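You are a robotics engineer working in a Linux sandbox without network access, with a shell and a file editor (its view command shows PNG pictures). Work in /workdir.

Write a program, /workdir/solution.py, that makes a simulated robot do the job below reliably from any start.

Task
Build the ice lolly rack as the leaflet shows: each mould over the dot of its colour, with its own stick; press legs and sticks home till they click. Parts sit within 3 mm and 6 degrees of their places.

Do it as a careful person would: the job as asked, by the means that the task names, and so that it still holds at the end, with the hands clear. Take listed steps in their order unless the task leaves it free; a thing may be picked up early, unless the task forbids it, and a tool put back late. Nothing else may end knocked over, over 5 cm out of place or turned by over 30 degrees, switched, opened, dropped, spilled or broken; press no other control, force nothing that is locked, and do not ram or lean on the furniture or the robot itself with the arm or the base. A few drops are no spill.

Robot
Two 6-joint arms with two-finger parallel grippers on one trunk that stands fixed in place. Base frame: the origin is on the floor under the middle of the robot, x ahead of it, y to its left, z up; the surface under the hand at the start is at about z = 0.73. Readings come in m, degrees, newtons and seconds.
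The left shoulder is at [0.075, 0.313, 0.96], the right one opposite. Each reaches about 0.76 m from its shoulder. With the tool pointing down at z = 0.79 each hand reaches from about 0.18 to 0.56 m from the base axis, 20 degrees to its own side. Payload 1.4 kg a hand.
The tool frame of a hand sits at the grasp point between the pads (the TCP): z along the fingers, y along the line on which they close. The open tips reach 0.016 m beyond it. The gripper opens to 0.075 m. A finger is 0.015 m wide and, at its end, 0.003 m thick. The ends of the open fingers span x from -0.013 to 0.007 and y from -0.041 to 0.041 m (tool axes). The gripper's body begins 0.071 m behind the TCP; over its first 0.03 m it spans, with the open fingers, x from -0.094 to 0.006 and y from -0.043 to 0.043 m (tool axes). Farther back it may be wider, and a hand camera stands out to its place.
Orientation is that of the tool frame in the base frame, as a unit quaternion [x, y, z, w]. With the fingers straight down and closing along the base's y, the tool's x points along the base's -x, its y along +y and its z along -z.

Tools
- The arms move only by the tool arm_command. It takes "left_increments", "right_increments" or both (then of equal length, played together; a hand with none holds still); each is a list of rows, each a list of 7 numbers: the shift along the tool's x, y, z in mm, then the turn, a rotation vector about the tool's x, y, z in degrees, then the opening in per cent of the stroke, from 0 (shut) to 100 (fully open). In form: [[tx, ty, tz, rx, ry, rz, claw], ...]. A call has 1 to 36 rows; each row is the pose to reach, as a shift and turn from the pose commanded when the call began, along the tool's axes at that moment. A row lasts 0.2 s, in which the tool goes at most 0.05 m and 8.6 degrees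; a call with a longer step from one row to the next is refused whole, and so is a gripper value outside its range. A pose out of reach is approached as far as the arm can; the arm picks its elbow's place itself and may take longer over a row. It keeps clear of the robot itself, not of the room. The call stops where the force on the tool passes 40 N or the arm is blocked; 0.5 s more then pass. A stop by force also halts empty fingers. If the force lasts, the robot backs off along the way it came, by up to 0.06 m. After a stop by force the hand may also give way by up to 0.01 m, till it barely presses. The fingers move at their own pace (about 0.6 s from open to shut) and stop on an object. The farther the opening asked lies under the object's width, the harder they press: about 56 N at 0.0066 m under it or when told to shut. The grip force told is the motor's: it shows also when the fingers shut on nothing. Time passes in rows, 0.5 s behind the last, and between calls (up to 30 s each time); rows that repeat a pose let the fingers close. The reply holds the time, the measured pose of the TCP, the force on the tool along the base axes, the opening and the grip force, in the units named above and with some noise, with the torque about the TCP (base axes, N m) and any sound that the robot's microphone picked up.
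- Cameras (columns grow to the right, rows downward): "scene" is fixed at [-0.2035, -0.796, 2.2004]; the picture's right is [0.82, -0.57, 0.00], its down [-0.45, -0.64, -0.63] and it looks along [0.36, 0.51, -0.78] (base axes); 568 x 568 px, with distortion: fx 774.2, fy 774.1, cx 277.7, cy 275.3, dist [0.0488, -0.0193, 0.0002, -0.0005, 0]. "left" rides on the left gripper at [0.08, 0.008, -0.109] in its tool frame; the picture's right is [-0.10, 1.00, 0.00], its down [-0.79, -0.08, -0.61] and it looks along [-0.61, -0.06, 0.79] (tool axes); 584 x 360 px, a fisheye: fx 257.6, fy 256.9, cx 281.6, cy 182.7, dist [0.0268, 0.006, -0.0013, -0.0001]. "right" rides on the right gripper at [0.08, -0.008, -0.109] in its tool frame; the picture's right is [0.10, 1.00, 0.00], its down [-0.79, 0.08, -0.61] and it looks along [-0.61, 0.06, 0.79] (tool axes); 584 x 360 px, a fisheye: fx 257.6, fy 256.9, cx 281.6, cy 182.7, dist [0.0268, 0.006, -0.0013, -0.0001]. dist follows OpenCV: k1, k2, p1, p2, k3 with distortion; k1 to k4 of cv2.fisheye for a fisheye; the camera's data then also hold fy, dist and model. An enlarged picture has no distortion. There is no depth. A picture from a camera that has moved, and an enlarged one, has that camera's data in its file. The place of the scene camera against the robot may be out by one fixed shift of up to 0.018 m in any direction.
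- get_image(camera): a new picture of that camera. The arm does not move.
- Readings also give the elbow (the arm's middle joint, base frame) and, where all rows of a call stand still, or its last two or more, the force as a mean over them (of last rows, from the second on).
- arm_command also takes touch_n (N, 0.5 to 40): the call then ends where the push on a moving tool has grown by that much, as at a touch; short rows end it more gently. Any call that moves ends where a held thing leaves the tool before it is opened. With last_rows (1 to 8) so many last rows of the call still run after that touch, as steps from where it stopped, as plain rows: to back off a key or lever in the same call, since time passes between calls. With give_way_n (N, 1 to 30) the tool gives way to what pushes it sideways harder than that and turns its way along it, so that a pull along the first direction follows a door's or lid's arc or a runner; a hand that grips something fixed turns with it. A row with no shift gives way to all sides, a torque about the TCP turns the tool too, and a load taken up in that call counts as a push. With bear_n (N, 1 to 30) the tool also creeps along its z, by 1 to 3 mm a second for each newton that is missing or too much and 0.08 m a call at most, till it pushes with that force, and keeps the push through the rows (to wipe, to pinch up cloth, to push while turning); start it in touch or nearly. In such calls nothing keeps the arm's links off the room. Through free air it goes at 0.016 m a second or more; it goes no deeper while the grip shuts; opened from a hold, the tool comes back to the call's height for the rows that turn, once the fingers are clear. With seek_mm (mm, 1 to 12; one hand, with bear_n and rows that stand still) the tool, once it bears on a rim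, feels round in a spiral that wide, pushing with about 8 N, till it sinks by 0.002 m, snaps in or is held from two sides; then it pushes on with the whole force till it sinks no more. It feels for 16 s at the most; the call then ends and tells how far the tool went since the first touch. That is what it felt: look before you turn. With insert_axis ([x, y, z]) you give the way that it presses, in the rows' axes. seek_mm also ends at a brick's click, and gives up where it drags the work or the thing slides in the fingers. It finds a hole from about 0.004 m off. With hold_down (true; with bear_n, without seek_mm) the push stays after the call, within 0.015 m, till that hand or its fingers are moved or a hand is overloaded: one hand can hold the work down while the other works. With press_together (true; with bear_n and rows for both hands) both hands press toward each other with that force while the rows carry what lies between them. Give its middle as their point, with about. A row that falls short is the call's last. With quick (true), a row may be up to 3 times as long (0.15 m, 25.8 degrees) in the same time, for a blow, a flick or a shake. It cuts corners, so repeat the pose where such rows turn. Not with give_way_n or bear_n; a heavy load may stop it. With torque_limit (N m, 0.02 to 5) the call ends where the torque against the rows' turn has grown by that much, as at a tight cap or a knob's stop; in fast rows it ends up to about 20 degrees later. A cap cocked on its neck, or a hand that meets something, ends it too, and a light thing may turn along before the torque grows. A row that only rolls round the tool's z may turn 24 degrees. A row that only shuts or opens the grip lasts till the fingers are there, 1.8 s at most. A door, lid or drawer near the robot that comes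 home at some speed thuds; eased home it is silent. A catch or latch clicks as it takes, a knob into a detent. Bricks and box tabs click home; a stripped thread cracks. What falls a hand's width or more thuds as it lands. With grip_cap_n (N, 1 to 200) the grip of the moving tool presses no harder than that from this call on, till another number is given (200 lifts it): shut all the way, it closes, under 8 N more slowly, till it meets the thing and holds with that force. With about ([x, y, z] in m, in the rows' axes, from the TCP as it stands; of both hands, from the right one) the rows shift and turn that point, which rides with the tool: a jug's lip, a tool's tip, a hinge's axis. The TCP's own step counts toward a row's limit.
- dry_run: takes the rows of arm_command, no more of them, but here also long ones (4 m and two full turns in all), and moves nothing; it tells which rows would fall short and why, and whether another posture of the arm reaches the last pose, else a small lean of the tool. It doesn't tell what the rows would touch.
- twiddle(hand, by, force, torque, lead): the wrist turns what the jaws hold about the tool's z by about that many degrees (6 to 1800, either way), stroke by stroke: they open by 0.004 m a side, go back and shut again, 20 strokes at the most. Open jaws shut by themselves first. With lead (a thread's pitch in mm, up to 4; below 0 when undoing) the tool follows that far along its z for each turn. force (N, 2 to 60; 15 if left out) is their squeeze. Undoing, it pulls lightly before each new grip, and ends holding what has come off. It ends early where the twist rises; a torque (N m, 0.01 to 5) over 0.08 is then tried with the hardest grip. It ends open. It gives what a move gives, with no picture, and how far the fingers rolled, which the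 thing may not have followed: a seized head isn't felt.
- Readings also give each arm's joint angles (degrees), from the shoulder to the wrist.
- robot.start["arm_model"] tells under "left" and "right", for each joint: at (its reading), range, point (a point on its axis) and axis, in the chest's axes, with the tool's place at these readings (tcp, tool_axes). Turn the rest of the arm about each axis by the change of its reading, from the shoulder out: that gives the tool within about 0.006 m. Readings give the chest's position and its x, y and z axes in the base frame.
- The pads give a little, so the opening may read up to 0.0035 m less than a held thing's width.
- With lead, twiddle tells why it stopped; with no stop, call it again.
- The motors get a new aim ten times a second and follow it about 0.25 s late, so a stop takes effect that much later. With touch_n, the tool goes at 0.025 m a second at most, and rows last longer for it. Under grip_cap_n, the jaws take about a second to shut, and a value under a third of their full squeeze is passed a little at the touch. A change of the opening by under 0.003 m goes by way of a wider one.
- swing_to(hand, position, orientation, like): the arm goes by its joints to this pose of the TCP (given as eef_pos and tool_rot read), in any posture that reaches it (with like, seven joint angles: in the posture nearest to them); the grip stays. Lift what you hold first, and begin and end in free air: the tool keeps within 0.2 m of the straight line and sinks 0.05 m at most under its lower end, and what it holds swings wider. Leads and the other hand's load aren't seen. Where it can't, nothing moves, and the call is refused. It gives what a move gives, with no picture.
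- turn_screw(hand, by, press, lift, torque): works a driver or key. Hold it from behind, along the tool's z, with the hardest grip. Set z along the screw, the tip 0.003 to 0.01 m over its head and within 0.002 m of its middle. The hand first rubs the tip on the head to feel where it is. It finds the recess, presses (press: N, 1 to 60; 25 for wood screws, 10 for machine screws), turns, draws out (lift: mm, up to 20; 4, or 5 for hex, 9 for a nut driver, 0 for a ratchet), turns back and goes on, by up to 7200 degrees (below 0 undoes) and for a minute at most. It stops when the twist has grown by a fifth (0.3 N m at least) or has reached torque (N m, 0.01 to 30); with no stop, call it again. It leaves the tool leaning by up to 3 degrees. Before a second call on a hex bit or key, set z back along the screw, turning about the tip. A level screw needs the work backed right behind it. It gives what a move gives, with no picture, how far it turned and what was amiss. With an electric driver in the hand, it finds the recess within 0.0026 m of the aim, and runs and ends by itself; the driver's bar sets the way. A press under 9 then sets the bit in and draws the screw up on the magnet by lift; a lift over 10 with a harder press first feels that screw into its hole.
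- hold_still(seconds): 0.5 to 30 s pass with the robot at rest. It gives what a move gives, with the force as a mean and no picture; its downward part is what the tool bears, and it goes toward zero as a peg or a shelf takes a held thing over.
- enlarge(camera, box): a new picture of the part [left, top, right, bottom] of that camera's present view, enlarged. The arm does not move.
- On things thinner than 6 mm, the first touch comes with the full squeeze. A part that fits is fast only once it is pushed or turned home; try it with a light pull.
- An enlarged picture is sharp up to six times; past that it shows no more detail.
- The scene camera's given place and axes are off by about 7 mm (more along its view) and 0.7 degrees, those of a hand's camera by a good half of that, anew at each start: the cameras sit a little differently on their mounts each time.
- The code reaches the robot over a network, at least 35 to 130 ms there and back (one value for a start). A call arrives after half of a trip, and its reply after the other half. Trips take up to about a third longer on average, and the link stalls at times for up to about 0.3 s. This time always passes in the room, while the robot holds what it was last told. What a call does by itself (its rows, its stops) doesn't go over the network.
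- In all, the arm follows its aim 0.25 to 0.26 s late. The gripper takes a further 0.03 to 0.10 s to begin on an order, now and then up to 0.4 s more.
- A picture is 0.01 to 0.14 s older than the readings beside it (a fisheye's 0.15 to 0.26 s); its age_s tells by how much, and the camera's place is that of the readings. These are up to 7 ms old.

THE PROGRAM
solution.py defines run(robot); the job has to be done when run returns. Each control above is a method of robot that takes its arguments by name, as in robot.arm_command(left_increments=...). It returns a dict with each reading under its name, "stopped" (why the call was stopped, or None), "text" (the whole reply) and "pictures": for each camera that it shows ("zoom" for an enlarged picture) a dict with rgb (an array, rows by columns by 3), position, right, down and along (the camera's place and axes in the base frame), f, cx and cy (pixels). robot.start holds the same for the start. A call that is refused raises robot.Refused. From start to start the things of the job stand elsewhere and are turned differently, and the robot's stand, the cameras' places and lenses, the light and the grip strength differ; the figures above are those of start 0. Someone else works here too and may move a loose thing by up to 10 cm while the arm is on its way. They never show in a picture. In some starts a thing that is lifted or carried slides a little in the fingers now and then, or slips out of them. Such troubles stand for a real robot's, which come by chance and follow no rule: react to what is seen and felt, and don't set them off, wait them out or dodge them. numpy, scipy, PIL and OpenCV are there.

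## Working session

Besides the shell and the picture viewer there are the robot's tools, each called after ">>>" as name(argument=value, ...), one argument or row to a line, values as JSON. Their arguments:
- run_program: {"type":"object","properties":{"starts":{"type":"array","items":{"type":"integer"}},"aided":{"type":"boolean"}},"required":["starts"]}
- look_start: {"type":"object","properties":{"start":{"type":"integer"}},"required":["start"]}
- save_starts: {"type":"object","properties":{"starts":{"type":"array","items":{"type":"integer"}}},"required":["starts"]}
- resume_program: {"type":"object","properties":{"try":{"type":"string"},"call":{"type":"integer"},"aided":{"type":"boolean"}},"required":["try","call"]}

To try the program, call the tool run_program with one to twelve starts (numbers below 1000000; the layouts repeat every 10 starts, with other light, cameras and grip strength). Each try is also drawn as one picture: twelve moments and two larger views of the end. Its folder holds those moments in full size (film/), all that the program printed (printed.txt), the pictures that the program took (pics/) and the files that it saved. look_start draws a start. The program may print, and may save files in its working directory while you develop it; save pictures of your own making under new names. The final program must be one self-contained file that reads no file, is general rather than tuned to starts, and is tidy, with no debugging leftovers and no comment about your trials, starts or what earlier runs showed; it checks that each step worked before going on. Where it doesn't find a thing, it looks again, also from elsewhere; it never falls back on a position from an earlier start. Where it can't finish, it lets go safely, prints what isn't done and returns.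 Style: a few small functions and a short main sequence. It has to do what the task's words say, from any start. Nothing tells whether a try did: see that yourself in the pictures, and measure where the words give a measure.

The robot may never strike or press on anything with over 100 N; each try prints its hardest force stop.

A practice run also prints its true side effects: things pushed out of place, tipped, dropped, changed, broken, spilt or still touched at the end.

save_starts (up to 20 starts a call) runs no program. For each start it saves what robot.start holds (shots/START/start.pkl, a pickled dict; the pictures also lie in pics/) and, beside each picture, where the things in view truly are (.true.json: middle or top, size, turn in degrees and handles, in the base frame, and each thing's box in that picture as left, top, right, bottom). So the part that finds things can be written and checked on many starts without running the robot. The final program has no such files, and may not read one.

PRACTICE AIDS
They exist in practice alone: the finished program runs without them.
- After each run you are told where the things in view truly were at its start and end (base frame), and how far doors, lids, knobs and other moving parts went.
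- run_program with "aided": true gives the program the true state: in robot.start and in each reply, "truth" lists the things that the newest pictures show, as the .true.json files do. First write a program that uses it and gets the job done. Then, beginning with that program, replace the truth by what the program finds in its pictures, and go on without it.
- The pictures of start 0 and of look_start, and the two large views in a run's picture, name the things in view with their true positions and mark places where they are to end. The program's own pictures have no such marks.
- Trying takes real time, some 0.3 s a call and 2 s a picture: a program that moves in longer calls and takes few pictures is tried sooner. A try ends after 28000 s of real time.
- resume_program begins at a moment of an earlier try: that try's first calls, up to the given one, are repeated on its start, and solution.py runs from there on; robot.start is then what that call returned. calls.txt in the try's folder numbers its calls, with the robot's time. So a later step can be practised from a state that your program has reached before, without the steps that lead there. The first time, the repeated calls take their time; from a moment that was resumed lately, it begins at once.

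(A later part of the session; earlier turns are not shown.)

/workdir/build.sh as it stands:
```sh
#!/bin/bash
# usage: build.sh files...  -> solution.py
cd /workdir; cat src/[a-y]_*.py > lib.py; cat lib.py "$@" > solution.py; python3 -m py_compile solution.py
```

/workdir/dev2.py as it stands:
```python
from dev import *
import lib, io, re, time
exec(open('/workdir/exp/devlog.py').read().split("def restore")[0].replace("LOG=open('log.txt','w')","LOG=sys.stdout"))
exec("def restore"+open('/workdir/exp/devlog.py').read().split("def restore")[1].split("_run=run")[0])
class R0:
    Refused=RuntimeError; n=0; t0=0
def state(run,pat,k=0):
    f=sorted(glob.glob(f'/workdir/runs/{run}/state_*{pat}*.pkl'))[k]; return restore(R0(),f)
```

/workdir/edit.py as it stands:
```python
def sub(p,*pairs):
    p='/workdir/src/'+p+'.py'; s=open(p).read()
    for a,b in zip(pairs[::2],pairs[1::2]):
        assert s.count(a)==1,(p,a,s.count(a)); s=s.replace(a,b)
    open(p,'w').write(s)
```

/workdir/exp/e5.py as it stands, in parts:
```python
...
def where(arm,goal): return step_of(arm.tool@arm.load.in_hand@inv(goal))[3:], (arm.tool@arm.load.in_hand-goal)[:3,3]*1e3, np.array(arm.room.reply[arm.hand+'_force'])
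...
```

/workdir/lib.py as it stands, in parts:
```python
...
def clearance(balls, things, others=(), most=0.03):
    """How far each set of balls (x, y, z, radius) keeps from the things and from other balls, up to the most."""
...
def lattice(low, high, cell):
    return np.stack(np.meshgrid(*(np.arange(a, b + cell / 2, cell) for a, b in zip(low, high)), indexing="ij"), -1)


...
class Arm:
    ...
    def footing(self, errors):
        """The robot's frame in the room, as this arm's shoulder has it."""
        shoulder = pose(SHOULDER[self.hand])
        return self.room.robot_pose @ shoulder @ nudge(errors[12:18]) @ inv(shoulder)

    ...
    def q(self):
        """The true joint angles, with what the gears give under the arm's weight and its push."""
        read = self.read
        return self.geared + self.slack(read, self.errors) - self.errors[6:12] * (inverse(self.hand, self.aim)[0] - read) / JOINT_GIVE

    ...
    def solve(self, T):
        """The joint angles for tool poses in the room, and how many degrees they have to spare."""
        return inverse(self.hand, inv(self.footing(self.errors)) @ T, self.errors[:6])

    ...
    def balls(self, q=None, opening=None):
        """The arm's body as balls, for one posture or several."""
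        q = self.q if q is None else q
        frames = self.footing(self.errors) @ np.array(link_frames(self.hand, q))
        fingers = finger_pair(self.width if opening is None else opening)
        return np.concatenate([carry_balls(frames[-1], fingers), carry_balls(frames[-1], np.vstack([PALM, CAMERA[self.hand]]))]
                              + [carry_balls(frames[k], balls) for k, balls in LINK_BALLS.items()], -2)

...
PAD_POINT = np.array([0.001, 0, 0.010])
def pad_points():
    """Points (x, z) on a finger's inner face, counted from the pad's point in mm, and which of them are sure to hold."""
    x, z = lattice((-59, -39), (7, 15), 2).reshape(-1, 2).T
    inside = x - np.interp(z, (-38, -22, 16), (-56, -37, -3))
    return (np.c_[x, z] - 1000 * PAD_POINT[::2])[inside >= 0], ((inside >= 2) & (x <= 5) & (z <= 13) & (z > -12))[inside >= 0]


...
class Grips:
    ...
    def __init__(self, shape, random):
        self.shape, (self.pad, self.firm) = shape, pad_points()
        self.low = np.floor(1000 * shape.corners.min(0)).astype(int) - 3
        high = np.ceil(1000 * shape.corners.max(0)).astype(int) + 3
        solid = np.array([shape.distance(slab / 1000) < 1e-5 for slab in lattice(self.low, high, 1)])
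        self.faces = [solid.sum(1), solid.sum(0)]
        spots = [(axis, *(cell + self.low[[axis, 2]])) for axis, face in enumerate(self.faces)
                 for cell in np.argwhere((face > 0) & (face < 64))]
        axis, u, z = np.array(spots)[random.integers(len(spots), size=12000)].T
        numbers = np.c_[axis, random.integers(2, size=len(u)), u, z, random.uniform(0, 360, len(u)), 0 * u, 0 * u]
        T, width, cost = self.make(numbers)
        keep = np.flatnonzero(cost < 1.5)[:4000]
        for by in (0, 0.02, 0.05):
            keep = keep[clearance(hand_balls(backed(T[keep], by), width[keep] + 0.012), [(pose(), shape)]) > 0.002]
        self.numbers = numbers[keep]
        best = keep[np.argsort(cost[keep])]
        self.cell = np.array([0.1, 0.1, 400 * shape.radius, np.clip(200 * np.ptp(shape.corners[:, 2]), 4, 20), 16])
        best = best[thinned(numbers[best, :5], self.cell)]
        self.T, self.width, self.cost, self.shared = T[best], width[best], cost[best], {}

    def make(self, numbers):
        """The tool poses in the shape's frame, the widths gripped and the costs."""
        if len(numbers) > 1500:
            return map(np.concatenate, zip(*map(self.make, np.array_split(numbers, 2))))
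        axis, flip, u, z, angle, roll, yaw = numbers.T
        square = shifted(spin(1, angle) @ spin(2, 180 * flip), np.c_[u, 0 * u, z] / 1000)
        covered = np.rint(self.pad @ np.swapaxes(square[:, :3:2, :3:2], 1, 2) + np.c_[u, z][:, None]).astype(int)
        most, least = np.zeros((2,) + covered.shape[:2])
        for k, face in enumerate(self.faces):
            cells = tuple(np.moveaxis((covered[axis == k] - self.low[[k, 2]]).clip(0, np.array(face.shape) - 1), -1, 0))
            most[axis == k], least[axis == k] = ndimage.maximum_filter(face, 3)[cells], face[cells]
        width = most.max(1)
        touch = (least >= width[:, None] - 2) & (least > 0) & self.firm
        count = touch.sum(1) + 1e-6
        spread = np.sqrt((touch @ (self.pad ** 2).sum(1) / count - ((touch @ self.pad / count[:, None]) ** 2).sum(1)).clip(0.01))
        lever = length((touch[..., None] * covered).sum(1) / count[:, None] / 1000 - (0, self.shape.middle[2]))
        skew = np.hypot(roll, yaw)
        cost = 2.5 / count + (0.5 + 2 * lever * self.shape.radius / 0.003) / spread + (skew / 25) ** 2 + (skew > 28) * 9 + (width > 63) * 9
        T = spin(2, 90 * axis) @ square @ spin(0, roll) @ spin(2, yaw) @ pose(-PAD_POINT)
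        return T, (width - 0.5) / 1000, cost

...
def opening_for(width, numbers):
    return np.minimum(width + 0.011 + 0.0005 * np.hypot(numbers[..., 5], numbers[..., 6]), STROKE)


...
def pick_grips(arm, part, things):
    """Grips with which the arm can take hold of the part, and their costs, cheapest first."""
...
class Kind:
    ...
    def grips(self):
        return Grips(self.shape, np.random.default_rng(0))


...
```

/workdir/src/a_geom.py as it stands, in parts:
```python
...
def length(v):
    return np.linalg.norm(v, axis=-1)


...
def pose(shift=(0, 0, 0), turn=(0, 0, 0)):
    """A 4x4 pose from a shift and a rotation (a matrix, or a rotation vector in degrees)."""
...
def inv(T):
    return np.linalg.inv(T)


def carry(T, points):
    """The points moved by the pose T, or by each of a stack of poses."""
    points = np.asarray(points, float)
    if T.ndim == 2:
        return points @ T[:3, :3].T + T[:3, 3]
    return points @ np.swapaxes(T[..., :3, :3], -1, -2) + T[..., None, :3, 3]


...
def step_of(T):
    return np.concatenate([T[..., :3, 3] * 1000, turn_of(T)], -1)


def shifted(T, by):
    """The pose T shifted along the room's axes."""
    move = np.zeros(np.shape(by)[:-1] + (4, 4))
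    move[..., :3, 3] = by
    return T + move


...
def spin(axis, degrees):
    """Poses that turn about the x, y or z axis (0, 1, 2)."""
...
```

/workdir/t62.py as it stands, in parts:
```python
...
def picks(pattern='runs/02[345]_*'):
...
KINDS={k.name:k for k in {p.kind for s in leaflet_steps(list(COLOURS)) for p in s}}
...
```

```bash
cd /workdir; cat t62.py; cat fake.py; cat t59.py
```

```text
from dev import *
import re
def picks(pattern='runs/02[345]_*'):
    out=[]
    for run in sorted(glob.glob(pattern)):
        name=last=cur=None
        for l in open(run+'/log.txt'):
            w=l.split()
            if len(w)<6 or not l.startswith('#'): continue
            if w[4]=='=====': name=' '.join(w[5:-1]); last=None
            elif w[4]=='try': last=(w[5],float(w[6]),np.array(l.split('[')[1].split(']')[0].split(),float))
            elif w[4]=='gripped' and last:
                cur=dict(run=run[5:],n=int(w[0][1:]),name=name,hand=last[0],cost=last[1],numbers=last[2],got=float(w[-2]),want=float(w[-1]),miss=np.array(l.split('[')[1].split(']')[0].split(),float),end='ok',slid=None); out.append(cur); last=None
            elif w[4]=='TROUBLE' and cur and cur['end']=='ok' and cur['slid'] is None and int(w[0][1:])<cur['n']+30 and cur['name']==name: cur['end']=' '.join(w[5:])[:60]
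            elif w[4]=='watch' and cur and cur['slid'] is None and cur['end']=='ok' and float(w[5])>.6: cur['slid']=np.array(l.split('[')[1].split(']')[0].split(),float)
    return out
KINDS={k.name:k for k in {p.kind for s in leaflet_steps(list(COLOURS)) for p in s}}
if __name__=='__main__':
    P=picks(); print(len(P),sum(p['end']!='ok' for p in P))
    for p in P:
        g=KINDS[p['name'].split()[-1]].grips; T,w,c=g.make(p['numbers'][None]); sh=w[0]*500*np.tan(np.radians(np.abs(p['numbers'][5:])))
        big=p['slid'] is not None and (np.abs(p['slid'][3:]).max()>12)
        if p['end']!='ok' or sh.max()>3.5 or big:
            print(p['run'],p['n'],p['name'],p['numbers'].round(0),'c%.1f'%c[0],'w%.0f/%.0f'%(p['got']*1e3,p['want']*1e3),'sh',sh.round(1),'miss%.1f'%length(p['miss'][:3]),p['end'].replace('the ','')[:32],'' if not big else p['slid'].round(0))
"""offline kinematic stand-in: perception stubbed, planning real"""
import sys, os, time, pickle, traceback
sys.path.insert(0,'/workdir')
import lib
from dev import *
T0=time.time()
class Fake:
    Refused=RuntimeError
    def __init__(s,start,room): s.start=start; s.room=room; s.n=0; s.t=0; s.aim={h:tool_of(h,start) for h in SIDE}; s.open={h:.075 for h in SIDE}; s.stop={h:0 for h in SIDE}; s.pics=0; s.text=''
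    def reply(s):
        r=dict(stopped=None,text=s.text,t=s.t); s.text=''
        for h,T in s.aim.items():
            q,sp=inverse(h,T); sg=-SIDE[h]
            if sp<-2: print('   !!! joint limit',h,q,sp)
            r[h+'_eef_pos']=T[:3,3]; r[h+'_tool_rot']=Rotation.from_matrix(T[:3,:3]).as_quat(); r[h+'_opening']=max(s.open[h],s.stop[h]); r[h+'_force']=np.zeros(3)
            r[h+'_joint angles']=[sg*q[0],q[1],0,q[2],q[3],90+sg*q[4],sg*q[5]]
        s.n+=1; return r
    def arm_command(s,**k):
        for h in SIDE:
            rows=k.get(h+'_increments')
            if rows:
                P=np.array([np.eye(4)]+[nudge(r[:6]) for r in rows]); far,ang=gap(P[:-1],P[1:])
                assert far.max()<=.05 and ang.max()<=8.6 and len(rows)<=36,(far,ang)
                s.aim[h]=s.aim[h]@P[-1]; s.open[h]=rows[-1][6]/100*.075; s.t+=.2*len(rows)+.65
                if s.open[h]>s.stop[h]+.002 and s.open[h]>0 and getattr(s,'held',{}).get(h): s.stop[h]=0; s.held[h]=False
        return s.reply()
    def hold_still(s,seconds): s.t+=seconds+.15; return s.reply()
def note(*a,view=None,draw=()):
    f=lambda x: '%.4g'%x if isinstance(x,float) else str(x)
    if a[0]=='  press on': R.snaps+=1
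    if a[0] in('in hand','watch','onto','pre-grasp','sits','inspect','gripped','board'): return
    print('#%d t%.0f c%.0f'%(R.robot.n,R.robot.t,time.time()-T0),*map(f,a),flush=True)
def show(tag,arm):
    if tag.startswith('press') and not arm.load.clicked: arm.room.snaps+=arm.load.kind.clicks*(arm.room.random.random()>MISS)
MISS=float(os.environ.get('MISS',0))
lib.note=note; lib.show=show; lib.dump=lambda *a:None
def look(self,points=None):
    self.room.call('hold_still',seconds=.5); self.room.robot.pics+=1; self.room.robot.n+=1
    v=View.__new__(View); v.T=self.camera_at(self.read,self.errors); v.size=np.array([584,360]); v.f=self.fisheye.f; v.centre=self.fisheye.centre; v.dist=self.fisheye.dist; return v
Arm.look=look
lib.fit=lambda shape,look,T,views,*a,**k:Match(T,.95,np.eye(6)*1e-2 if len(views)>1 else np.eye(6)*9)
lib.guesses=lambda *a,**k:[]
lib.outline=None
def push(self,T,point,force,rows):
    if force[2]<-.9 and self.load: T=held_at(self,np.zeros(3))
    self.follow(np.linspace(self.q,self.solve(T)[0],rows+1)[1:])
Arm.push=push
_grasp=lib.grasp
def grasp(arm,part,grip,width,*a):
    _so=arm.set_opening
    def so(o,**k):
        if o==0: R.robot.stop[arm.hand]=width-.001; R.robot.held[arm.hand]=True
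        _so(o,**k)
    arm.set_opening=so
    try: return _grasp(arm,part,grip,width,*a)
    finally: del arm.set_opening
lib.grasp=grasp
def setup(i):
    global R
    import dev2
    room=dev2.state('024_start7%d'%i,'surveyed'); room.robot.start=room.reply
    for p in room.parts:
        p.snags=0
        if p.pose is None: print('   not found',p.name)
    room.robot=Fake(room.robot.start,room); room.robot.held={}; room.reply=room.robot.reply(); R=room
    return room
if __name__=='__main__':
  for i in map(int,sys.argv[1:]):
    room=setup(i); print('LAYOUT',i); T0=time.time()
    try: build(room,room.steps)
    except Exception: traceback.print_exc(file=sys.stdout)
    print('END',i,[p.name for p in room.parts if not p.done],'calls',room.robot.n,'pics',room.robot.pics,'t',round(room.robot.t),'cpu',round(time.time()-T0),flush=True)
from dev2 import *
room=state('024_start79','surveyed')
part=[p for p in room.parts if p.name=='green stick'][0]
for p in room.parts:
    p.snags=0
    if p.onto and p.shape is not STICK or p.name in('red stick','orange stick','yellow stick'): p.done=True; p.pose=p.goal
arm=room.arms[1]
print(np.array(arm.other.q))
things=room.things(part)
numbers,costs=pick_grips(arm,part,things)
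for n,c in list(zip(numbers,costs))[:30]:
    (grip, square), (width, _), _ = part.kind.grips.make(n * np.array([[1] * 7, [1] * 5 + [0] * 2]))
    opening, T = opening_for(width, n), part.pose @ grip
    wi = way_out(arm, T, opening, things + [(part.pose, part.shape)])
    lift = way_out(arm, T, width, things, carry_balls(inv(grip), part.shape.balls))
    print(round(c,1),n.round(0),T[:3,2],round(width*1e3),arm.solve(T)[0].round(0),'in',None if wi is None else ((wi[:,:3,3]-T[:3,3])*1e3).round(0).tolist(),'lift',None if lift is None else ((lift[:,:3,3]-T[:3,3])*1e3).round(0).tolist())
```

```bash
cd /workdir; cat edit.py; cat > t63.py <<'E'
from t62 import *
def make2(self, numbers, share, slack):
    axis, flip, u, z, angle, roll, yaw = numbers.T
    square = shifted(spin(1, angle) @ spin(2, 180 * flip), np.c_[u, 0 * u, z] / 1000)
    covered = np.rint(self.pad @ np.swapaxes(square[:, :3:2, :3:2], 1, 2) + np.c_[u, z][:, None]).astype(int)
    most, least = np.zeros((2,) + covered.shape[:2])
    for k, face in enumerate(self.faces):
        cells = tuple(np.moveaxis((covered[axis == k] - self.low[[k, 2]]).clip(0, np.array(face.shape) - 1), -1, 0))
        most[axis == k], least[axis == k] = ndimage.maximum_filter(face, 3)[cells], face[cells]
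    width = most.max(1)
    px,pz=(self.pad+1000*PAD_POINT[::2]).T
    inside = px - np.interp(pz, (-38, -22, 16), (-56, -37, -3))
    margin=np.c_[np.minimum(5-px,inside-2),np.where(pz>-12,13-pz,-1)]
    askew=(share*width[:,None]/2*np.abs(np.radians(np.c_[yaw,roll]))-slack).clip(0)
    touch = (least >= width[:, None] - 2) & (least > 0) & (margin>=askew[:,None]).all(-1)
    count = touch.sum(1) + 1e-6
    spread = np.sqrt((touch @ (self.pad ** 2).sum(1) / count - ((touch @ self.pad / count[:, None]) ** 2).sum(1)).clip(0.01))
    lever = length((touch[..., None] * covered).sum(1) / count[:, None] / 1000 - (0, self.shape.middle[2]))
    skew = np.hypot(roll, yaw)
    return 2.5 / count + (0.5 + 2 * lever * self.shape.radius / 0.003) / spread + (skew / 25) ** 2 + (skew > 28) * 9 + (width > 63) * 9, width
P=picks()
bad=np.array([p['end']!='ok' for p in P])
for share,slack in((0,0),(.5,0),(1,2),(1,1),(1,0)):
    c=np.array([make2(KINDS[p['name'].split()[-1]].grips,p['numbers'][None],share,slack)[0][0] for p in P])
    print(share,slack,[(f'{a}-{b}',int(((c>=a)&(c<b)).sum()),int(bad[(c>=a)&(c<b)].sum())) for a,b in((0,.7),(.7,1),(1,1.5),(1.5,2),(2,3),(3,1e9))])
c0=np.array([make2(KINDS[p['name'].split()[-1]].grips,p['numbers'][None],0,0)[0][0] for p in P])
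for p,a,b in zip(P,c0,c):
    if b>2 or p['end']!='ok' or p['name']=='plate': print(p['run'],p['name'],p['numbers'].round(0),'w%.0f/%.0f'%(p['got']*1e3,p['want']*1e3),'c %.1f %.1f'%(a,min(b,99)),p['end'].replace('the ','')[:34])
E
OMP_NUM_THREADS=1 python3 t63.py
```

```text
def sub(p,*pairs):
    p='/workdir/src/'+p+'.py'; s=open(p).read()
    for a,b in zip(pairs[::2],pairs[1::2]):
        assert s.count(a)==1,(p,a,s.count(a)); s=s.replace(a,b)
    open(p,'w').write(s)
0 0 [('0-0.7', 339, 15), ('0.7-1', 91, 9), ('1-1.5', 40, 10), ('1.5-2', 14, 8), ('2-3', 4, 2), ('3-1000000000.0', 0, 0)]
0.5 0 [('0-0.7', 231, 9), ('0.7-1', 88, 7), ('1-1.5', 96, 9), ('1.5-2', 25, 6), ('2-3', 14, 1), ('3-1000000000.0', 34, 12)]
1 2 [('0-0.7', 329, 13), ('0.7-1', 84, 8), ('1-1.5', 35, 8), ('1.5-2', 11, 3), ('2-3', 4, 0), ('3-1000000000.0', 25, 12)]
1 1 [('0-0.7', 312, 12), ('0.7-1', 67, 4), ('1-1.5', 49, 8), ('1.5-2', 18, 6), ('2-3', 11, 1), ('3-1000000000.0', 31, 13)]
1 0 [('0-0.7', 222, 9), ('0.7-1', 76, 4), ('1-1.5', 94, 5), ('1.5-2', 28, 10), ('2-3', 16, 1), ('3-1000000000.0', 52, 15)]
023_start50 pan [  1.   1.   4.  22. 216.  -4.   7.] w55/56 c 0.6 17.8 ok
023_start50 plate [  1.   1.   1.  -3. 184.  -2.   1.] w56/56 c 0.2 0.4 ok
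023_start50 orange stick [  1.   0.   5.  27. 243.  -6.  -9.] w19/20 c 1.4 20.1 orange stick has left hand
023_start50 yellow stick [  1.   1.   3.  -0. 231.  -5.  20.] w42/46 c 1.2 99.0 ok
023_start51 plate [  1.   0.   0.  -2. 143.   1.   4.] w56/56 c 0.3 0.6 ok
023_start51 orange stick [  1.   0.  12.   1. 221.   3.  12.] w0/46 c 1.8 99.0 fingers have missed orange stick
023_start52 plate [  1.   0.  -0.  -5. 153.  -1.  -1.] w56/56 c 0.2 0.3 ok
023_start52 yellow stick [  1.   0.  -8.   4.  57. -13.   5.] w44/46 c 1.1 2.5 yellow stick has left hand
023_start52 green stick [  1.   0.   3. -20. 251. -18.   8.] w10/10 c 1.2 10.7 ok
023_start52 purple stick [  1.   1.   6.  -0. 327.  -2.   2.] w45/46 c 0.6 0.9 right hand is caught on something
023_start53 plate [  1.   1.   0.  -4. 207.   2.   3.] w56/56 c 0.3 0.4 ok
023_start53 red mould [  1.   1.   2.  14. 231. -14. -12.] w39/38 c 1.1 99.0 ok
023_start53 orange mould [  1.   0.   1.   6. 253. -12.  -5.] w49/48 c 0.9 1.5 orange mould is caught on somethin
023_start53 orange mould [  1.   1.   4.  14. 237. -14.  -4.] w40/38 c 1.0 3.3 ok
023_start54 plate [  1.   0.   1.  -3. 144.  -2.  -1.] w56/56 c 0.3 0.4 ok
023_start55 plate [  1.   1.   1.  -5. 200.  -0.  -1.] w55/56 c 0.2 0.3 ok
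023_start55 green stick [  1.   1.  12. -48. 110.  -3.  -5.] w10/10 c 0.5 0.6 green stick is caught on something
023_start55 purple stick [  1.   0.  10.   0. 231.  -7.  -5.] w44/46 c 1.2 12.7 ok
023_start57 plate [  1.   1.   1.  -4. 190.   1.  -1.] w56/56 c 0.2 0.3 plate has left hand
023_start57 plate [  1.   1.   1.  -2. 187.   2.   3.] w56/56 c 0.3 0.5 ok
023_start58 pan [  1.   1.   1.  25. 199.   4.  -4.] w55/56 c 1.1 99.0 ok
023_start58 plate [  1.   0.   1.  -5. 145.   0.   0.] w56/56 c 0.2 0.2 plate has left hand
023_start58 plate [  1.   0.   0.  -2. 143.  -1.   2.] w56/56 c 0.3 0.5 ok
023_start58 purple mould [  0.   1.  17.  15. 236.   0.  11.] w23/22 c 1.2 3.2 ok
023_start58 orange mould [  1.   1.   9.   2. 326.  -2.  19.] w45/48 c 1.7 99.0 ok
023_start58 blue stick [  1.   0.  -2. -26. 279. -27.   6.] w2/10 c 1.7 1.8 fingers have missed blue stick
023_start58 blue stick [  1.   0.   1. -32. 303. -25.  -1.] w2/10 c 1.4 1.5 fingers have missed blue stick
023_start59 plate [  1.   0.  -5.  -0. 184. -10.   4.] w56/56 c 0.6 99.0 ok
023_start59 blue mould [  1.   0.  -6.  16. 151.  -1.   3.] w39/38 c 0.9 3.0 ok
023_start59 green stick [  1.   1.  -4.  28. 111.   0.   0.] w19/20 c 0.9 0.9 right arm was stopped: stopped in 
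023_start59 purple stick [  1.   0.  -6. -20. 279.   2.  -0.] w11/10 c 0.3 0.4 right hand is caught on something
023_start59 purple stick [  1.   0.   5.  18. 244. -10.   2.] w19/20 c 1.2 17.2 ok
024_start70 pan [  1.   1.  -2.  25. 224. -10.  -4.] w55/56 c 1.3 99.0 ok
024_start70 plate [  1.   1.   4.  -3. 184.   2.   1.] w56/56 c 0.3 0.4 ok
024_start70 red mould [  1.   0.  -3.  15. 143.  -1.  -2.] w39/38 c 0.7 2.1 ok
024_start70 orange stick [  1.   0.   5.  32. 252. -13. -17.] w19/20 c 1.7 99.0 ok
024_start71 plate [  1.   0.   1.  -4. 147.   2.   0.] w55/56 c 0.3 0.4 ok
024_start71 blue stick [  1.   1. -10.   0. 130.   1.   5.] w0/46 c 1.0 1.6 fingers have missed blue stick
024_start71 blue stick [  1.   1. -11.   1. 132.   4. -12.] w45/46 c 1.4 99.0 ok
024_start71 orange stick [  1.   0.  13.   0. 224.   9.  10.] w2/46 c 2.5 99.0 fingers have missed orange stick
024_start71 orange stick [  0.   1.  -2. -55.  38. -21.  10.] w25/2 c 1.5 1.7 fingers have missed orange stick
024_start71 orange stick [  0.   1.   0. -52.  38. -24.   8.] w26/2 c 1.6 1.7 fingers have missed orange stick
024_start72 plate [  1.   0.  -1.  -2. 164.  -3.   1.] w56/56 c 0.3 0.6 ok
024_start73 plate [  1.   1.  -0.  -4. 202.   0.  -3.] w56/56 c 0.3 0.4 ok
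024_start73 orange mould [  1.   0.   1.  12. 212.  20.  -1.] w46/38 c 1.1 1.9 fingers have missed orange mould
024_start73 orange mould [  1.   1.   7. -27. 268.   7.  -7.] w38/38 c 0.6 10.3 orange mould is caught on somethin
024_start73 orange mould [  1.   1.   4.  16. 254.   5.  -3.] w39/38 c 0.9 1.9 orange mould is caught on somethin
024_start73 orange mould [  1.   1.   6.  13. 259.   6.  -5.] w40/38 c 0.8 1.5 left hand is caught on something
024_start73 orange mould [  1.   1.  -0.  14. 241. -11.  -2.] w55/38 c 0.7 1.6 fingers have missed orange mould
024_start73 orange mould [  1.   0.   3.  13. 214.   9.  -8.] w10/38 c 0.7 1.3 fingers have missed orange mould
024_start73 orange mould [  1.   0.   0. -33. 268.   1.   1.] w49/36 c 0.2 0.3 fingers have missed orange mould
024_start73 orange mould [  1.   0.   2. -31. 272.   2.   1.] w48/36 c 0.2 0.3 fingers have missed orange mould
024_start73 orange mould [  1.   0.   4. -33. 271.   4.   2.] w50/36 c 0.3 0.4 fingers have missed orange mould
024_start73 orange mould [  1.   0.   2. -33. 272.   2.   4.] w50/36 c 0.3 0.4 fingers have missed orange mould
024_start74 leg [  1.   1.   2.  53. 248.  12.  -5.] w58/56 c 0.6 1.4 leg is caught on something
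024_start74 leg [  1.   1.   2.  62. 244.  15.   2.] w56/56 c 0.8 19.6 ok
024_start74 plate [  1.   1.  -1.  -3. 208.  -2.  -2.] w56/56 c 0.3 0.4 ok
024_start74 purple mould [  1.   0.   0.  15. 137.  -6.  -7.] w39/38 c 0.8 3.1 ok
024_start74 blue stick [  1.   1.   6.   3. 309.   3.  -8.] w45/46 c 0.7 2.3 ok
024_start75 plate [  1.   1.   1.  -2. 210.   1.  -2.] w55/56 c 0.3 0.5 ok
024_start75 purple stick [  1.   0.  12.  -2. 236.  -8.  -1.] w45/46 c 1.3 99.0 ok
024_start76 plate [  1.   1.   1.  -2. 192.  -3.   1.] w55/56 c 0.3 0.5 ok
024_start76 blue mould [  1.   1.   7. -34. 300.   5.  -9.] w36/36 c 0.6 2.2 ok
024_start77 plate [  1.   0.  -1.  -4. 159.  -2.   1.] w55/56 c 0.2 0.3 ok
024_start77 purple stick [  1.   1.   8.   1. 326.   7.  11.] w44/46 c 1.0 12.6 ok
024_start78 pan [  1.   1.   6.  26. 157.  -9.  -6.] w56/56 c 1.1 99.0 ok
024_start78 plate [  1.   0.   2.  -5. 144.   1.   2.] w56/56 c 0.2 0.4 ok
024_start78 orange mould [  1.   1.  11.   2. 325.  -0.  20.] w47/48 c 1.7 99.0 ok
024_start78 blue stick [  1.   0.   0. -25. 305. -24.  -5.] w2/10 c 1.2 1.2 fingers have missed blue stick
024_start78 purple stick [  1.   0.   4.  20. 247.  -7.   6.] w19/20 c 0.9 2.9 ok
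024_start79 leg [  1.   0.   6.  11. 275.   0.  -2.] w55/56 c 0.8 99.0 ok
024_start79 leg [  1.   1.  -7.  60. 116.  11.  23.] w55/56 c 2.4 99.0 ok
024_start79 leg [  1.   1.   7.  21. 239.  -8.  11.] w55/56 c 0.9 99.0 ok
025_start80 pan [  1.   0.   6.  25. 137.  -1.  -5.] w55/56 c 1.2 99.0 ok
025_start80 plate [  1.   1.   2.  -5. 186.  -1.  -1.] w55/56 c 0.2 0.3 ok
025_start80 red mould [  1.   0.  -3.  14. 140.   6.   6.] w39/38 c 0.8 2.2 ok
025_start80 yellow stick [  0.   0.  -5.  37. 156.  17.  -7.] w9/8 c 1.4 2.3 ok
025_start80 green stick [  1.   1.   3.   3. 257.   8.  -7.] w45/46 c 0.7 99.0 ok
025_start80 orange stick [  1.   0.   2. -24. 241. -14. -13.] w11/10 c 1.2 2.8 ok
025_start81 pan [  1.   1.   7.  26. 150.   4.   1.] w55/56 c 0.8 2.7 ok
025_start81 plate [  1.   1.   4.  -3. 162.   2.   1.] w56/56 c 0.2 0.3 ok
025_start81 yellow mould [  1.   0.  -9.  14. 129.  -7.  -5.] w39/38 c 1.0 20.1 ok
025_start81 blue mould [  1.   1.   6. -19. 317.  -5.  -8.] w55/38 c 0.5 1.2 fingers have missed blue mould
025_start81 red stick [  1.   1.   2. -41. 312. -14.   4.] w10/10 c 1.3 3.1 ok
025_start81 yellow stick [  1.   1.   2.  -1. 327.   9.  11.] w36/46 c 0.8 11.4 fingers have missed yellow stick
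025_start81 blue stick [  1.   1. -11.   1. 132.   5. -12.] w45/46 c 1.4 99.0 blue stick has left hand
025_start81 orange stick [  1.   0.  12.  -0. 223.  10.  13.] w2/46 c 2.0 99.0 fingers have missed orange stick
025_start81 orange stick [  0.   1.   6. -55.  52. -23.   1.] w2/2 c 1.6 2.0 ok
025_start82 pan [  1.   1.   4.  25. 166.  -4.   1.] w56/56 c 0.8 2.7 ok
025_start82 plate [  1.   0.  -3.  -6. 171.  -0.   0.] w56/56 c 0.2 0.2 ok
025_start82 yellow stick [  1.   1.   9.   2. 306. -16.  -4.] w8/46 c 1.3 99.0 fingers have missed yellow stick
025_start83 pan [  1.   0. -14.  25. 129. -13.   6.] w57/56 c 1.7 99.0 pan is caught on something
025_start83 pan [  1.   0.  -8.  25. 135.  -2. -14.] w56/56 c 1.5 99.0 ok
025_start83 plate [  1.   1.   2.  -5. 187.  -0.   0.] w56/56 c 0.2 0.3 ok
025_start83 orange mould [  1.   1.  -1.  16. 236. -18.   5.] w2/38 c 1.4 99.0 fingers have missed orange mould
025_start83 orange mould [  1.   1.  11.  11. 259. -11. -16.] w47/38 c 1.4 99.0 fingers have missed orange mould
025_start83 orange mould [  1.   1.  -1.  14. 248.  -5.  -3.] w39/38 c 0.6 1.0 orange mould has left hand
025_start84 pan [  1.   0. -21.  25. 156.   2.   4.] w55/56 c 1.5 99.0 ok
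025_start84 plate [  1.   0.   2.  -2. 141.  -0.   2.] w55/56 c 0.3 0.6 ok
025_start84 yellow mould [  1.   1.   2.  14. 229.  -6.  -5.] w39/38 c 0.7 2.2 ok
025_start84 blue mould [  0.   0.   4.  13. 134.  -3.  -4.] w23/22 c 0.6 0.9 blue mould is caught on something
025_start84 purple mould [  1.   1.  -1.  15. 221.   2.   2.] w39/38 c 0.8 2.1 ok
025_start85 pan [  1.   0.  13.  22. 166.   2.  12.] w55/56 c 0.9 23.2 ok
025_start85 plate [  1.   1.   0.  -3. 204.  -2.  -2.] w56/56 c 0.3 0.4 ok
025_start86 pan [  1.   0.   1.  26. 182.  -1.   2.] w55/56 c 1.0 99.0 ok
025_start86 plate [  1.   0.  -1.  -2. 166.  -2.  -1.] w55/56 c 0.3 0.5 ok
025_start86 blue mould [  1.   1.   7. -35. 303.   8.  -6.] w36/36 c 0.7 99.0 ok
025_start87 pan [  1.   1.  10.  24. 184.  -6.   1.] w56/56 c 0.8 99.0 ok
025_start87 leg [  1.   0.   1.  46. 140.   4.   5.] w70/56 c 0.2 0.3 fingers have missed leg
025_start87 plate [  1.   0.  -0.  -3. 166.   3.   1.] w56/56 c 0.3 0.4 ok
025_start87 blue stick [  1.   0.   4.  17. 231.   5.   1.] w19/20 c 0.9 16.7 ok
025_start87 purple stick [  1.   1.   4.   0. 319.  10.   6.] w44/46 c 0.7 2.5 ok
025_start88 pan [  1.   1.   1.  25. 175.  -1.  -3.] w56/56 c 1.0 99.0 ok
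025_start88 plate [  1.   0.  -1.  -4. 155.  -1.  -3.] w56/56 c 0.3 0.4 ok
025_start88 yellow mould [  1.   0.   3.  14. 134.  -6.  -5.] w40/38 c 0.7 2.2 ok
025_start88 orange mould [  1.   1.  11.   3. 325.   0.  19.] w70/48 c 1.8 99.0 fingers have missed orange mould
025_start88 orange mould [  1.   1.   9.   3. 325.   0.  21.] w69/48 c 1.7 99.0 fingers have missed orange mould
025_start88 orange mould [  1.   1.  10.   3. 326.   1.  23.] w71/48 c 2.1 99.0 fingers have missed orange mould
025_start88 orange mould [  1.   1.  12.   1. 325.   5.  16.] w46/48 c 2.3 99.0 ok
025_start88 blue stick [  1.   0.   1. -30. 308. -21.  -6.] w10/10 c 1.1 1.2 blue stick has left hand
025_start89 pan [  1.   1.  -0.  26. 161.   8.  -2.] w56/56 c 1.0 99.0 ok
025_start89 plate [  1.   0.   3.   1. 181. -11.  -0.] w10/56 c 0.7 99.0 fingers have missed plate
```

```bash
cd /workdir; cat dev2.py; grep -n -A8 "===== plate" runs/024_start79/log.txt | cut -c1-220 | head -40; grep -n -A8 "===== plate" runs/025_start89/log.txt | cut -c1-220 | head -24; ls runs/025_start89 | head -30
```

```text
from dev import *
import lib, io, re, time
exec(open('/workdir/exp/devlog.py').read().split("def restore")[0].replace("LOG=open('log.txt','w')","LOG=sys.stdout"))
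exec("def restore"+open('/workdir/exp/devlog.py').read().split("def restore")[1].split("_run=run")[0])
class R0:
    Refused=RuntimeError; n=0; t0=0
def state(run,pat,k=0):
    f=sorted(glob.glob(f'/workdir/runs/{run}/state_*{pat}*.pkl'))[k]; return restore(R0(),f)
105:#325 t530 r1333 c81 ===== plate 0 
106-#332 t540 r1350 c81 inspect 0.9909 [-0.02  0.84  0.4  -0.09 -0.37  0.05] [027]
107-#332 t540 r1351 c83 try right 1.034 [  1.     0.     3.34   1.29 181.01 -11.23  -0.17] 
108-#336 t548 r1364 c83 pre-grasp 0.8891 [ 0.02 -0.12  0.21 -0.06 -0.04  0.03] [028]
109-#341 t556 r1377 c83 gripped [ 0.01 -0.15 -0.71  0.36  0.04 -0.36] 0.0096 0.0565 
110-#342 t556 r1380 c83    HEARD ['heard: thud, thud'] 
111-#343 t557 r1385 c83    HEARD ['heard: thud'] 
112-#343 t560 r1385 c83 TROUBLE the fingers have missed the plate 
113:#343 t560 r1385 c83 ===== plate 1 
114-#350 t570 r1406 c83 inspect 0.04893 [ 0.99  3.6   0.3  -0.16  0.51  0.61] [029]
115-#350 t570 r1407 c84 inspect wider 0.02 0.04893 [030]
116-#360 t584 r1439 c85 inspect wider 0.13 0.04893 [031]
117-#431 t676 r1663 c96 TROUBLE the plate is not to be seen 
118:#431 t676 r1663 c96 ===== plate 4 
119-#499 t770 r1894 c105 TROUBLE the plate is not to be seen 
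120:#499 t770 r1894 c105 ===== plate 7 
121-#567 t861 r2107 c114 TROUBLE the plate is not to be seen 
122:#567 t861 r2107 c114 ===== plate 10 
123-#636 t956 r2317 c123 TROUBLE the plate is not to be seen 
124:#636 t956 r2317 c123 ===== plate 13 
125-#706 t1052 r2539 c131 TROUBLE the plate is not to be seen 
126:#706 t1052 r2539 c131 ===== plate 16 
127-#775 t1148 r2743 c141 TROUBLE the plate is not to be seen 
calls.txt
film
film.png
log.txt
n001.jpg
n002.jpg
n003.jpg
n004.jpg
n005.jpg
n006.jpg
n007.jpg
n008.jpg
n009.jpg
n010.jpg
n011.jpg
n012.jpg
n013.jpg
n014.jpg
n015.jpg
n016.jpg
n017.jpg
n018.jpg
n019.jpg
n020.jpg
n021.jpg
n022.jpg
n023.jpg
n024.jpg
n025.jpg
n026.jpg
```

```bash
cd /workdir; grep -n "=====\|TROUBLE" runs/024_start79/log.txt | cut -c1-150 | head -20; grep -n -A6 "===== plate" runs/023_start59/log.txt | cut -c1-200 | head; ls runs/025_start89/state* runs/024_start79/state*|head -12
```

```text
25:#145 t215 r463 c46 ===== pan 0 
62:#220 t366 r714 c58 ===== leg 0 
77:#261 t436 r840 c66 TROUBLE the base is no longer where it was 
78:#265 t444 r851 c66 ===== leg 1 
89:#286 t477 r924 c70 TROUBLE the base is no longer where it was 
90:#289 t483 r934 c70 ===== leg 2 
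134:#360 t587 r1156 c75 TROUBLE the base is no longer where it was 
135:#374 t616 r1184 c77 ===== leg 0 
153:#424 t706 r1362 c84 TROUBLE the base is no longer where it was 
154:#424 t706 r1362 c84 ===== leg 1 
174:#460 t783 r1535 c100 TROUBLE the base is no longer where it was 
175:#460 t783 r1535 c100 ===== leg 2 
186:#484 t825 r1632 c105 TROUBLE the base is no longer where it was 
187:#495 t851 r1671 c106 ===== leg 3 
200:#531 t915 r1795 c113 TROUBLE the base is no longer where it was 
201:#535 t923 r1808 c113 ===== leg 4 
210:#550 t944 r1858 c116 TROUBLE the base is no longer where it was 
211:#554 t953 r1872 c117 ===== leg 5 
291:#671 t1125 r2253 c135 TROUBLE the base is no longer where it was 
292:#681 t1148 r2278 c136 ===== leg 3 
110:#298 t490 r1141 c79 ===== plate 0 
111-#307 t508 r1167 c80 inspect 0.9746 [-1.01 -1.27  0.91 -0.44  0.07 -0.16] [035]
112-#307 t508 r1169 c81 try right 0.984 [  1.     0.    -5.42  -0.5  183.61 -10.43   3.99] 
113-#311 t516 r1179 c82 pre-grasp 0.8752 [-0.16 -0.4  -0.07  0.09  0.1   0.12] [036]
114-#315 t523 r1189 c82 gripped [-0.95  0.36 -0.99  0.12  0.05  0.08] 0.0559 0.0565 
115-#317 t526 r1195 c82 own right 0.01488 pass None 
116-#320 t530 r1206 c82 watch 0.61 1.379 [ 0.53  1.97  0.53 10.36 -0.55 -3.84] 0.0558 [037]
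runs/024_start79/state_0145_surveyed.pkl
runs/024_start79/state_0160_held_pan.pkl
runs/024_start79/state_0168_above_pan.pkl
runs/024_start79/state_0220_done_pan.pkl
runs/024_start79/state_0238_held_leg.pkl
runs/024_start79/state_0265_held_leg.pkl
runs/024_start79/state_0289_held_leg.pkl
runs/024_start79/state_0298_above_leg.pkl
runs/024_start79/state_0397_held_leg.pkl
runs/024_start79/state_0424_held_leg.pkl
runs/024_start79/state_0460_held_leg.pkl
runs/024_start79/state_0514_held_leg.pkl
```

View /workdir/runs/025_start89/n028.jpg

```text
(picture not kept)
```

```bash
cd /workdir; PYTHONPATH=. python3 - <<'E'
from edit import sub
sub('i_plan',
'''    """Points (x, z) on a finger's inner face, counted from the pad's point in mm, and which of them are sure to hold."""
    x, z = lattice((-59, -39), (7, 15), 2).reshape(-1, 2).T
    inside = x - np.interp(z, (-38, -22, 16), (-56, -37, -3))
    return (np.c_[x, z] - 1000 * PAD_POINT[::2])[inside >= 0], ((inside >= 2) & (x <= 5) & (z <= 13) & (z > -12))[inside >= 0]
''','''    """Points (x, z) on a finger's inner face, counted from the pad's point in mm, and how far they lie inside its firm part."""
    x, z = lattice((-59, -39), (7, 15), 2).reshape(-1, 2).T
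    inside = x - np.interp(z, (-38, -22, 16), (-56, -37, -3))
    margins = np.c_[np.minimum(inside - 2, 5 - x), np.where(z > -12, 13 - z, -1)]
    return (np.c_[x, z] - 1000 * PAD_POINT[::2])[inside >= 0], margins[inside >= 0]
''',
"self.shape, (self.pad, self.firm) = shape, pad_points()","self.shape, (self.pad, self.margins) = shape, pad_points()",
'''        touch = (least >= width[:, None] - 2) & (least > 0) & self.firm
''','''        touch = (least >= width[:, None] - 2) & (least > 0) & (self.margins >= 0).all(1)
        askew = width[:, None] / 2 * np.abs(np.radians(np.c_[yaw, roll]))
        beyond = np.where(touch, (askew[:, None] - self.margins).max(2), 9).min(1)
''',
'''        T = spin(2, 90 * axis)''','''        cost += 0.5 * beyond.clip(0)
        T = spin(2, 90 * axis)''')
E
./build.sh
cat > t64.py <<'E'
from dev2 import *
def table(room,part,top=6):
  for arm in room.arms:
    things=room.things(part)
    numbers,costs=pick_grips(arm,part,things)
    for n,c in list(zip(numbers,costs))[:top]:
        (grip, square), (width, _), (gc,_) = part.kind.grips.make(n * np.array([[1] * 7, [1] * 5 + [0] * 2]))
        T=part.pose@grip; q,sp=arm.solve(T)
        print(arm.hand,round(c,1),'grip %.1f'%gc,n.round(0),round(width*1e3),q.round(0),'spare %.0f'%sp,'stand %.0f'%(1e3*clearance(arm.balls(q,.07)[None],arm.stand)[0]),'things %.0f'%(1e3*clearance(arm.balls(q,opening_for(width,n))[None],things)[0]))
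if __name__=='__main__':
    room=state('025_start89','done_leg',-1)
    part=[p for p in room.parts if p.name=='plate'][0]
    print(step_of(part.pose),step_of(inv(room.robot_pose)@part.pose))
    table(room,part,10)
E
OMP_NUM_THREADS=1 python3 t64.py
```

```text
[-124.87   -0.6     0.64    0.08    0.23    0.08] [248.6  -70.61 758.64   0.08   0.23  -0.25]
left 1.6 grip 0.8 [  1.   1.  11.  -2. 175.  10. -11.] 56 [-65.  56.  73.  60.   8.  15.] spare 29 stand 5 things 3
left 1.9 grip 0.9 [  1.   1.  15.  -2. 219.   9.  -1.] 56 [-56.  29. 129.  -6.  30.  29.] spare 31 stand 4 things 3
left 1.9 grip 0.5 [  1.   1.  -2.  -2. 168.  10.  -6.] 56 [-67.  68.  54.  75.   5.  17.] spare 14 stand 4 things 3
left 1.9 grip 0.9 [  1.   1.  14.  -1. 216.  11.  -0.] 56 [-56.  31. 124.   2.  30.  31.] spare 36 stand 6 things 2
left 1.9 grip 1.3 [  1.   1.  37.  -1. 163.  11.  -7.] 56 [-65.  63.  64.  74.   4.  18.] spare 15 stand 6 things 4
left 2.0 grip 1.0 [  1.   1.  18.  -1. 217.  11.  -1.] 56 [-56.  30. 126.   0.  31.  31.] spare 34 stand 6 things 3
left 2.0 grip 1.0 [  1.   1.   8.  -2. 190.  10.  -3.] 56 [-63.  44.  94.  39.  14.  25.] spare 50 stand 4 things 2
left 2.1 grip 1.2 [  1.   1.  42.  -3. 163.  10. -10.] 56 [-65.  62.  67.  71.   3.  15.] spare 18 stand 5 things 3
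left 2.1 grip 1.2 [  1.   1.  39.  -1. 170.  10.  -3.] 56 [-65.  56.  76.  63.   5.  22.] spare 26 stand 4 things 4
left 2.1 grip 1.1 [  1.   1.  32.  -4. 169.   9. -10.] 56 [-65.  58.  72.  65.   5.  15.] spare 24 stand 4 things 3
right 1.1 grip 0.5 [  1.   0.   1.  -2. 191.  -8.   8.] 56 [ 59.  43. 103.  50.  -3. -23.] spare 39 stand 5 things 4
right 1.2 grip 0.7 [  1.   0.  -1.  -0. 191.  -9.   8.] 56 [ 59.  42. 103.  50.  -3. -24.] spare 39 stand 6 things 6
right 1.2 grip 0.7 [  1.   0.  11.  -3. 200.  -9.   9.] 56 [ 61.  52.  89.  62.   0. -18.] spare 27 stand 6 things 4
right 1.5 grip 0.9 [  1.   0.  10.   0. 144.  -9.  -0.] 56 [ 44.  19. 143.  -1. -33. -43.] spare 17 stand 5 things 5
right 1.5 grip 1.1 [  1.   0.  24.   1. 204. -10.   1.] 56 [ 63.  57.  80.  69.  -0. -25.] spare 20 stand 6 things 5
right 1.5 grip 0.7 [  1.   0. -15.  -2. 181.  -9.   4.] 56 [ 55.  33. 117.  38.  -8. -32.] spare 43 stand 6 things 3
right 1.5 grip 0.9 [  1.   0.  12.  -1. 134. -12.  -1.] 56 [ 39.  21. 148. -11. -44. -48.] spare 12 stand 8 things 4
right 1.6 grip 0.9 [  1.   0. -41.  -4. 203.  -8.   8.] 56 [ 58.  46. 103.  56.   3. -22.] spare 33 stand 5 things 3
right 1.6 grip 0.7 [  1.   0.  11.  -2. 138. -11.  -3.] 56 [ 41.  20. 146.  -6. -39. -48.] spare 14 stand 5 things 3
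right 1.7 grip 0.9 [  1.   0.  14.  -1. 161.  -7.   3.] 56 [ 52.  24. 130.  17. -19. -34.] spare 30 stand 4 things 4
```

```bash
cd /workdir; cat > t65.py <<'E'
from t64 import *
room=state('025_start89','done_leg',-1)
part=[p for p in room.parts if p.name=='plate'][0]
for arm in room.arms:
    print(arm.hand,arm.errors.round(2), step_of(inv(arm.footing(arm.errors))@part.pose))
    for n in ([1,0,0,-4,180,0,0],[1,1,0,-4,180,0,0],[1,0,0,-4,150,0,0],[1,0,0,-4,210,0,0],[1,1,0,-4,150,0,0],[1,1,0,-4,210,0,0],[0,0,0,-4,180,0,0]):
        T,w,c=part.kind.grips.make(np.array([n],float)); q,sp=arm.solve(part.pose@T[0]); b=arm.balls(q,.068)
        d=np.array([clearance(x[None,None],arm.stand)[0] for x in b]); k=d.argmin()
        print(n,'%.1f'%c[0],q.round(0),'spare %.0f'%sp,'%.0f'%(d[k]*1e3),k,len(b),(carry(inv(part.pose@T[0]),b[k,:3])*1e3).round(0),b[k,3],(carry(inv(arm.footing(arm.errors)),b[k,:3])*1e3).round(0))
E
OMP_NUM_THREADS=1 python3 t65.py; head -c 1500 runs/025_start89/truth.jsonl; ls shots
```

```text
left [ 0.02  0.68 -0.39  2.78  2.07 -0.   -0.    0.05  0.02  0.34  0.63  0.75 30.21 -8.27 -5.86 -0.23 -1.45  0.47 -2.44 -0.   -7.63  0.18  0.04  0.09] [210.44 -62.78 759.12   0.32   1.68  -0.72]
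[1, 0, 0, -4, 180, 0, 0] 0.3 [ -64.   35.  112.   35.    1. -153.] spare -35 -7 47 150 [ -5.  46. -52.] 0.0125 [166. -56. 818.]
[1, 1, 0, -4, 180, 0, 0] 0.3 [-69.  49.  85.  47.   1.  21.] spare 42 -8 105 150 [-85. -47. -52.] 0.0125 [ 165. -148.  818.]
[1, 0, 0, -4, 150, 0, 0] 0.3 [ -69.   59.   69.   82.   -9. -161.] spare -43 -7 47 150 [ -5.  47. -52.] 0.0125 [165. -88. 813.]
[1, 0, 0, -4, 210, 0, 0] 0.2 [ -57.   31.  140.  -16.   17. -150.] spare -32 -6 47 150 [ -5.  47. -52.] 0.0125 [166. -26. 807.]
[1, 1, 0, -4, 150, 0, 0] 0.2 [-73.  91.  14. 105.  -8.  16.] spare -21 -10 100 150 [  6. -51. -45.] 0.0125 [161. -86. 807.]
[1, 1, 0, -4, 210, 0, 0] 0.3 [-64.  30. 123.   1.  14.  23.] spare 37 -7 100 150 [ -6. -47. -52.] 0.0125 [166. -37. 814.]
[0, 0, 0, -4, 180, 0, 0] 9.3 [-61.  45.  92.  43.   1. -60.] spare 46 1 138 150 [  88.    9. -121.] 0.018 [127. -53. 889.]
right [-0.02  0.37  0.17  2.52 -1.02 -4.06  0.    0.05  0.02  0.34  0.66  0.65 28.69 -7.7  -5.25  0.29 -1.55 -0.42  1.66 -1.3   1.74  0.15  0.01 -0.12] [212.81 -62.78 758.47  -0.21   1.78   0.17]
[1, 0, 0, -4, 180, 0, 0] 0.3 [ 61.  30. 120.  31.  -1. -29.] spare 40 -5 52 150 [-84.  47. -52.] 0.0125 [168.  23. 818.]
[1, 1, 0, -4, 180, 0, 0] 0.3 [ 51.  19. 140.  23.  -1. 140.] spare -27 -4 100 150 [ -6. -46. -52.] 0.0125 [168. -69. 818.]
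[1, 0, 0, -4, 150, 0, 0] 0.3 [ 50.  15. 148.  -6. -20. -36.] spare 12 -4 47 150 [ -6.  46. -52.] 0.0125 [168. -88. 813.]
[1, 0, 0, -4, 210, 0, 0] 0.2 [ 67.  56.  88.  65.  10. -21.] spare 24 -4 47 150 [ -5.  46. -52.] 0.0125 [168. -26. 806.]
[1, 1, 0, -4, 150, 0, 0] 0.2 [ 35.  23. 160. -20. -25. 129.] spare -15 -4 100 150 [ -5. -46. -52.] 0.0125 [168. -99. 806.]
[1, 1, 0, -4, 210, 0, 0] 0.3 [ 61.  37. 110.  60.  13. 154.] spare -40 -5 100 150 [ -6. -46. -52.] 0.0125 [168. -37. 813.]
[0, 0, 0, -4, 180, 0, 0] 9.3 [ 50.  29. 123.  29.  -1.  49.] spare 37 0 138 150 [  88.   -9. -121.] 0.018 [130. -72. 888.]
[4, [{"name": "drip pan", "centre": [0.237, -0.392, 0.752], "size": [0.24, 0.056, 0.023], "yaw": -90.0, "tilt": 0, "foot_top_z": [0.741, 0.764]}, {"name": "rack plate", "centre": [0.23, -0.06, 0.756], "size": [0.298, 0.056, 0.006], "yaw": -90.0, "tilt": 0, "foot_top_z": [0.753, 0.759]}, {"name": "lolly mould", "centre": [0.401, 0.353, 0.781], "size": [0.03, 0.048, 0.08], "yaw": 35.0, "tilt": 0, "foot_top_z": [0.741, 0.821]}, {"name": "lolly mould", "centre": [0.389, 0.191, 0.781], "size": [0.03, 0.048, 0.08], "yaw": 46.0, "tilt": 0, "foot_top_z": [0.741, 0.821]}, {"name": "lolly mould", "centre": [0.502, 0.365, 0.782], "size": [0.03, 0.048, 0.08], "yaw": 48.0, "tilt": 5, "foot_top_z": [0.74, 0.823]}, {"name": "lolly mould", "centre": [0.311, 0.131, 0.781], "size": [0.03, 0.048, 0.08], "yaw": 169.0, "tilt": 0, "foot_top_z": [0.741, 0.821]}, {"name": "lolly mould", "centre": [0.526, 0.199, 0.77], "size": [0.03, 0.048, 0.08], "yaw": -159.0, "tilt": 0, "foot_top_z": [0.73, 0.81]}, {"name": "lolly mould", "centre": [0.326, 0.354, 0.781], "size": [0.03, 0.048, 0.08], "yaw": 147.0, "tilt": 0, "foot_top_z": [0.741, 0.821]}, {"name": "rack leg", "centre": [0.275, 0.275, 0.791], "size":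 [0.008, 0.056, 0.096], "yaw": -90.0, "tilt": 0, "foot_top_z": [0.743, 0.839]}, {"name": "rack leg", "centre": [0.275, 0.195, 0.791], "size": [0.008, 0.056, 0.096], "yaw": -90.0, "tilt": 0, "foot_top_z": [0.743, 0.839]}, {"name": "lolly stick", "centre": [0.445, 0.0, 0.758], "size": [0.028, 0.046, 0.096]0
1
2
3
4
5
6
7
8
9
```

```bash
cd /workdir; ls runs/025_start89/film; python3 -c "
from PIL import Image
im=Image.open('runs/025_start89/film.png'); print(im.size)"
```

```text
00_0s.png
01_39s.png
02_76s.png
03_124s.png
04_179s.png
05_272s.png
06_420s.png
07_581s.png
08_764s.png
09_893s.png
10_1042s.png
11_1159s.png
(1280, 1000)
```

```bash
cd /workdir; cat > t66.py <<'E'
from dev2 import *
import json
for run in sorted(glob.glob('runs/02[45]_*')):
    try: room=state(run[5:],'surveyed')
    except Exception as e: print(run,e); continue
    base=None
    for l in open(run+'/truth.jsonl'):
        for t in json.loads(l)[1]:
            if t['name']=='rack base': base=t
        if base: break
    print(run[5:],base['centre'],base['yaw'],[ (step_of(inv(a.footing(a.errors)))[[0,1,2,4,5]]).round(1).tolist() for a in room.arms],step_of(inv(room.robot_pose))[:3].round(0))
E
OMP_NUM_THREADS=1 python3 t66.py
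```

```text
Traceback (most recent call last):
  File "/workdir/t66.py", line 11, in <module>
    print(run[5:],base['centre'],base['yaw'],[ (step_of(inv(a.footing(a.errors)))[[0,1,2,4,5]]).round(1).tolist() for a in room.arms],step_of(inv(room.robot_pose))[:3].round(0))
                  ~~~~^^^^^^^^^^
TypeError: 'NoneType' object is not subscriptable
```

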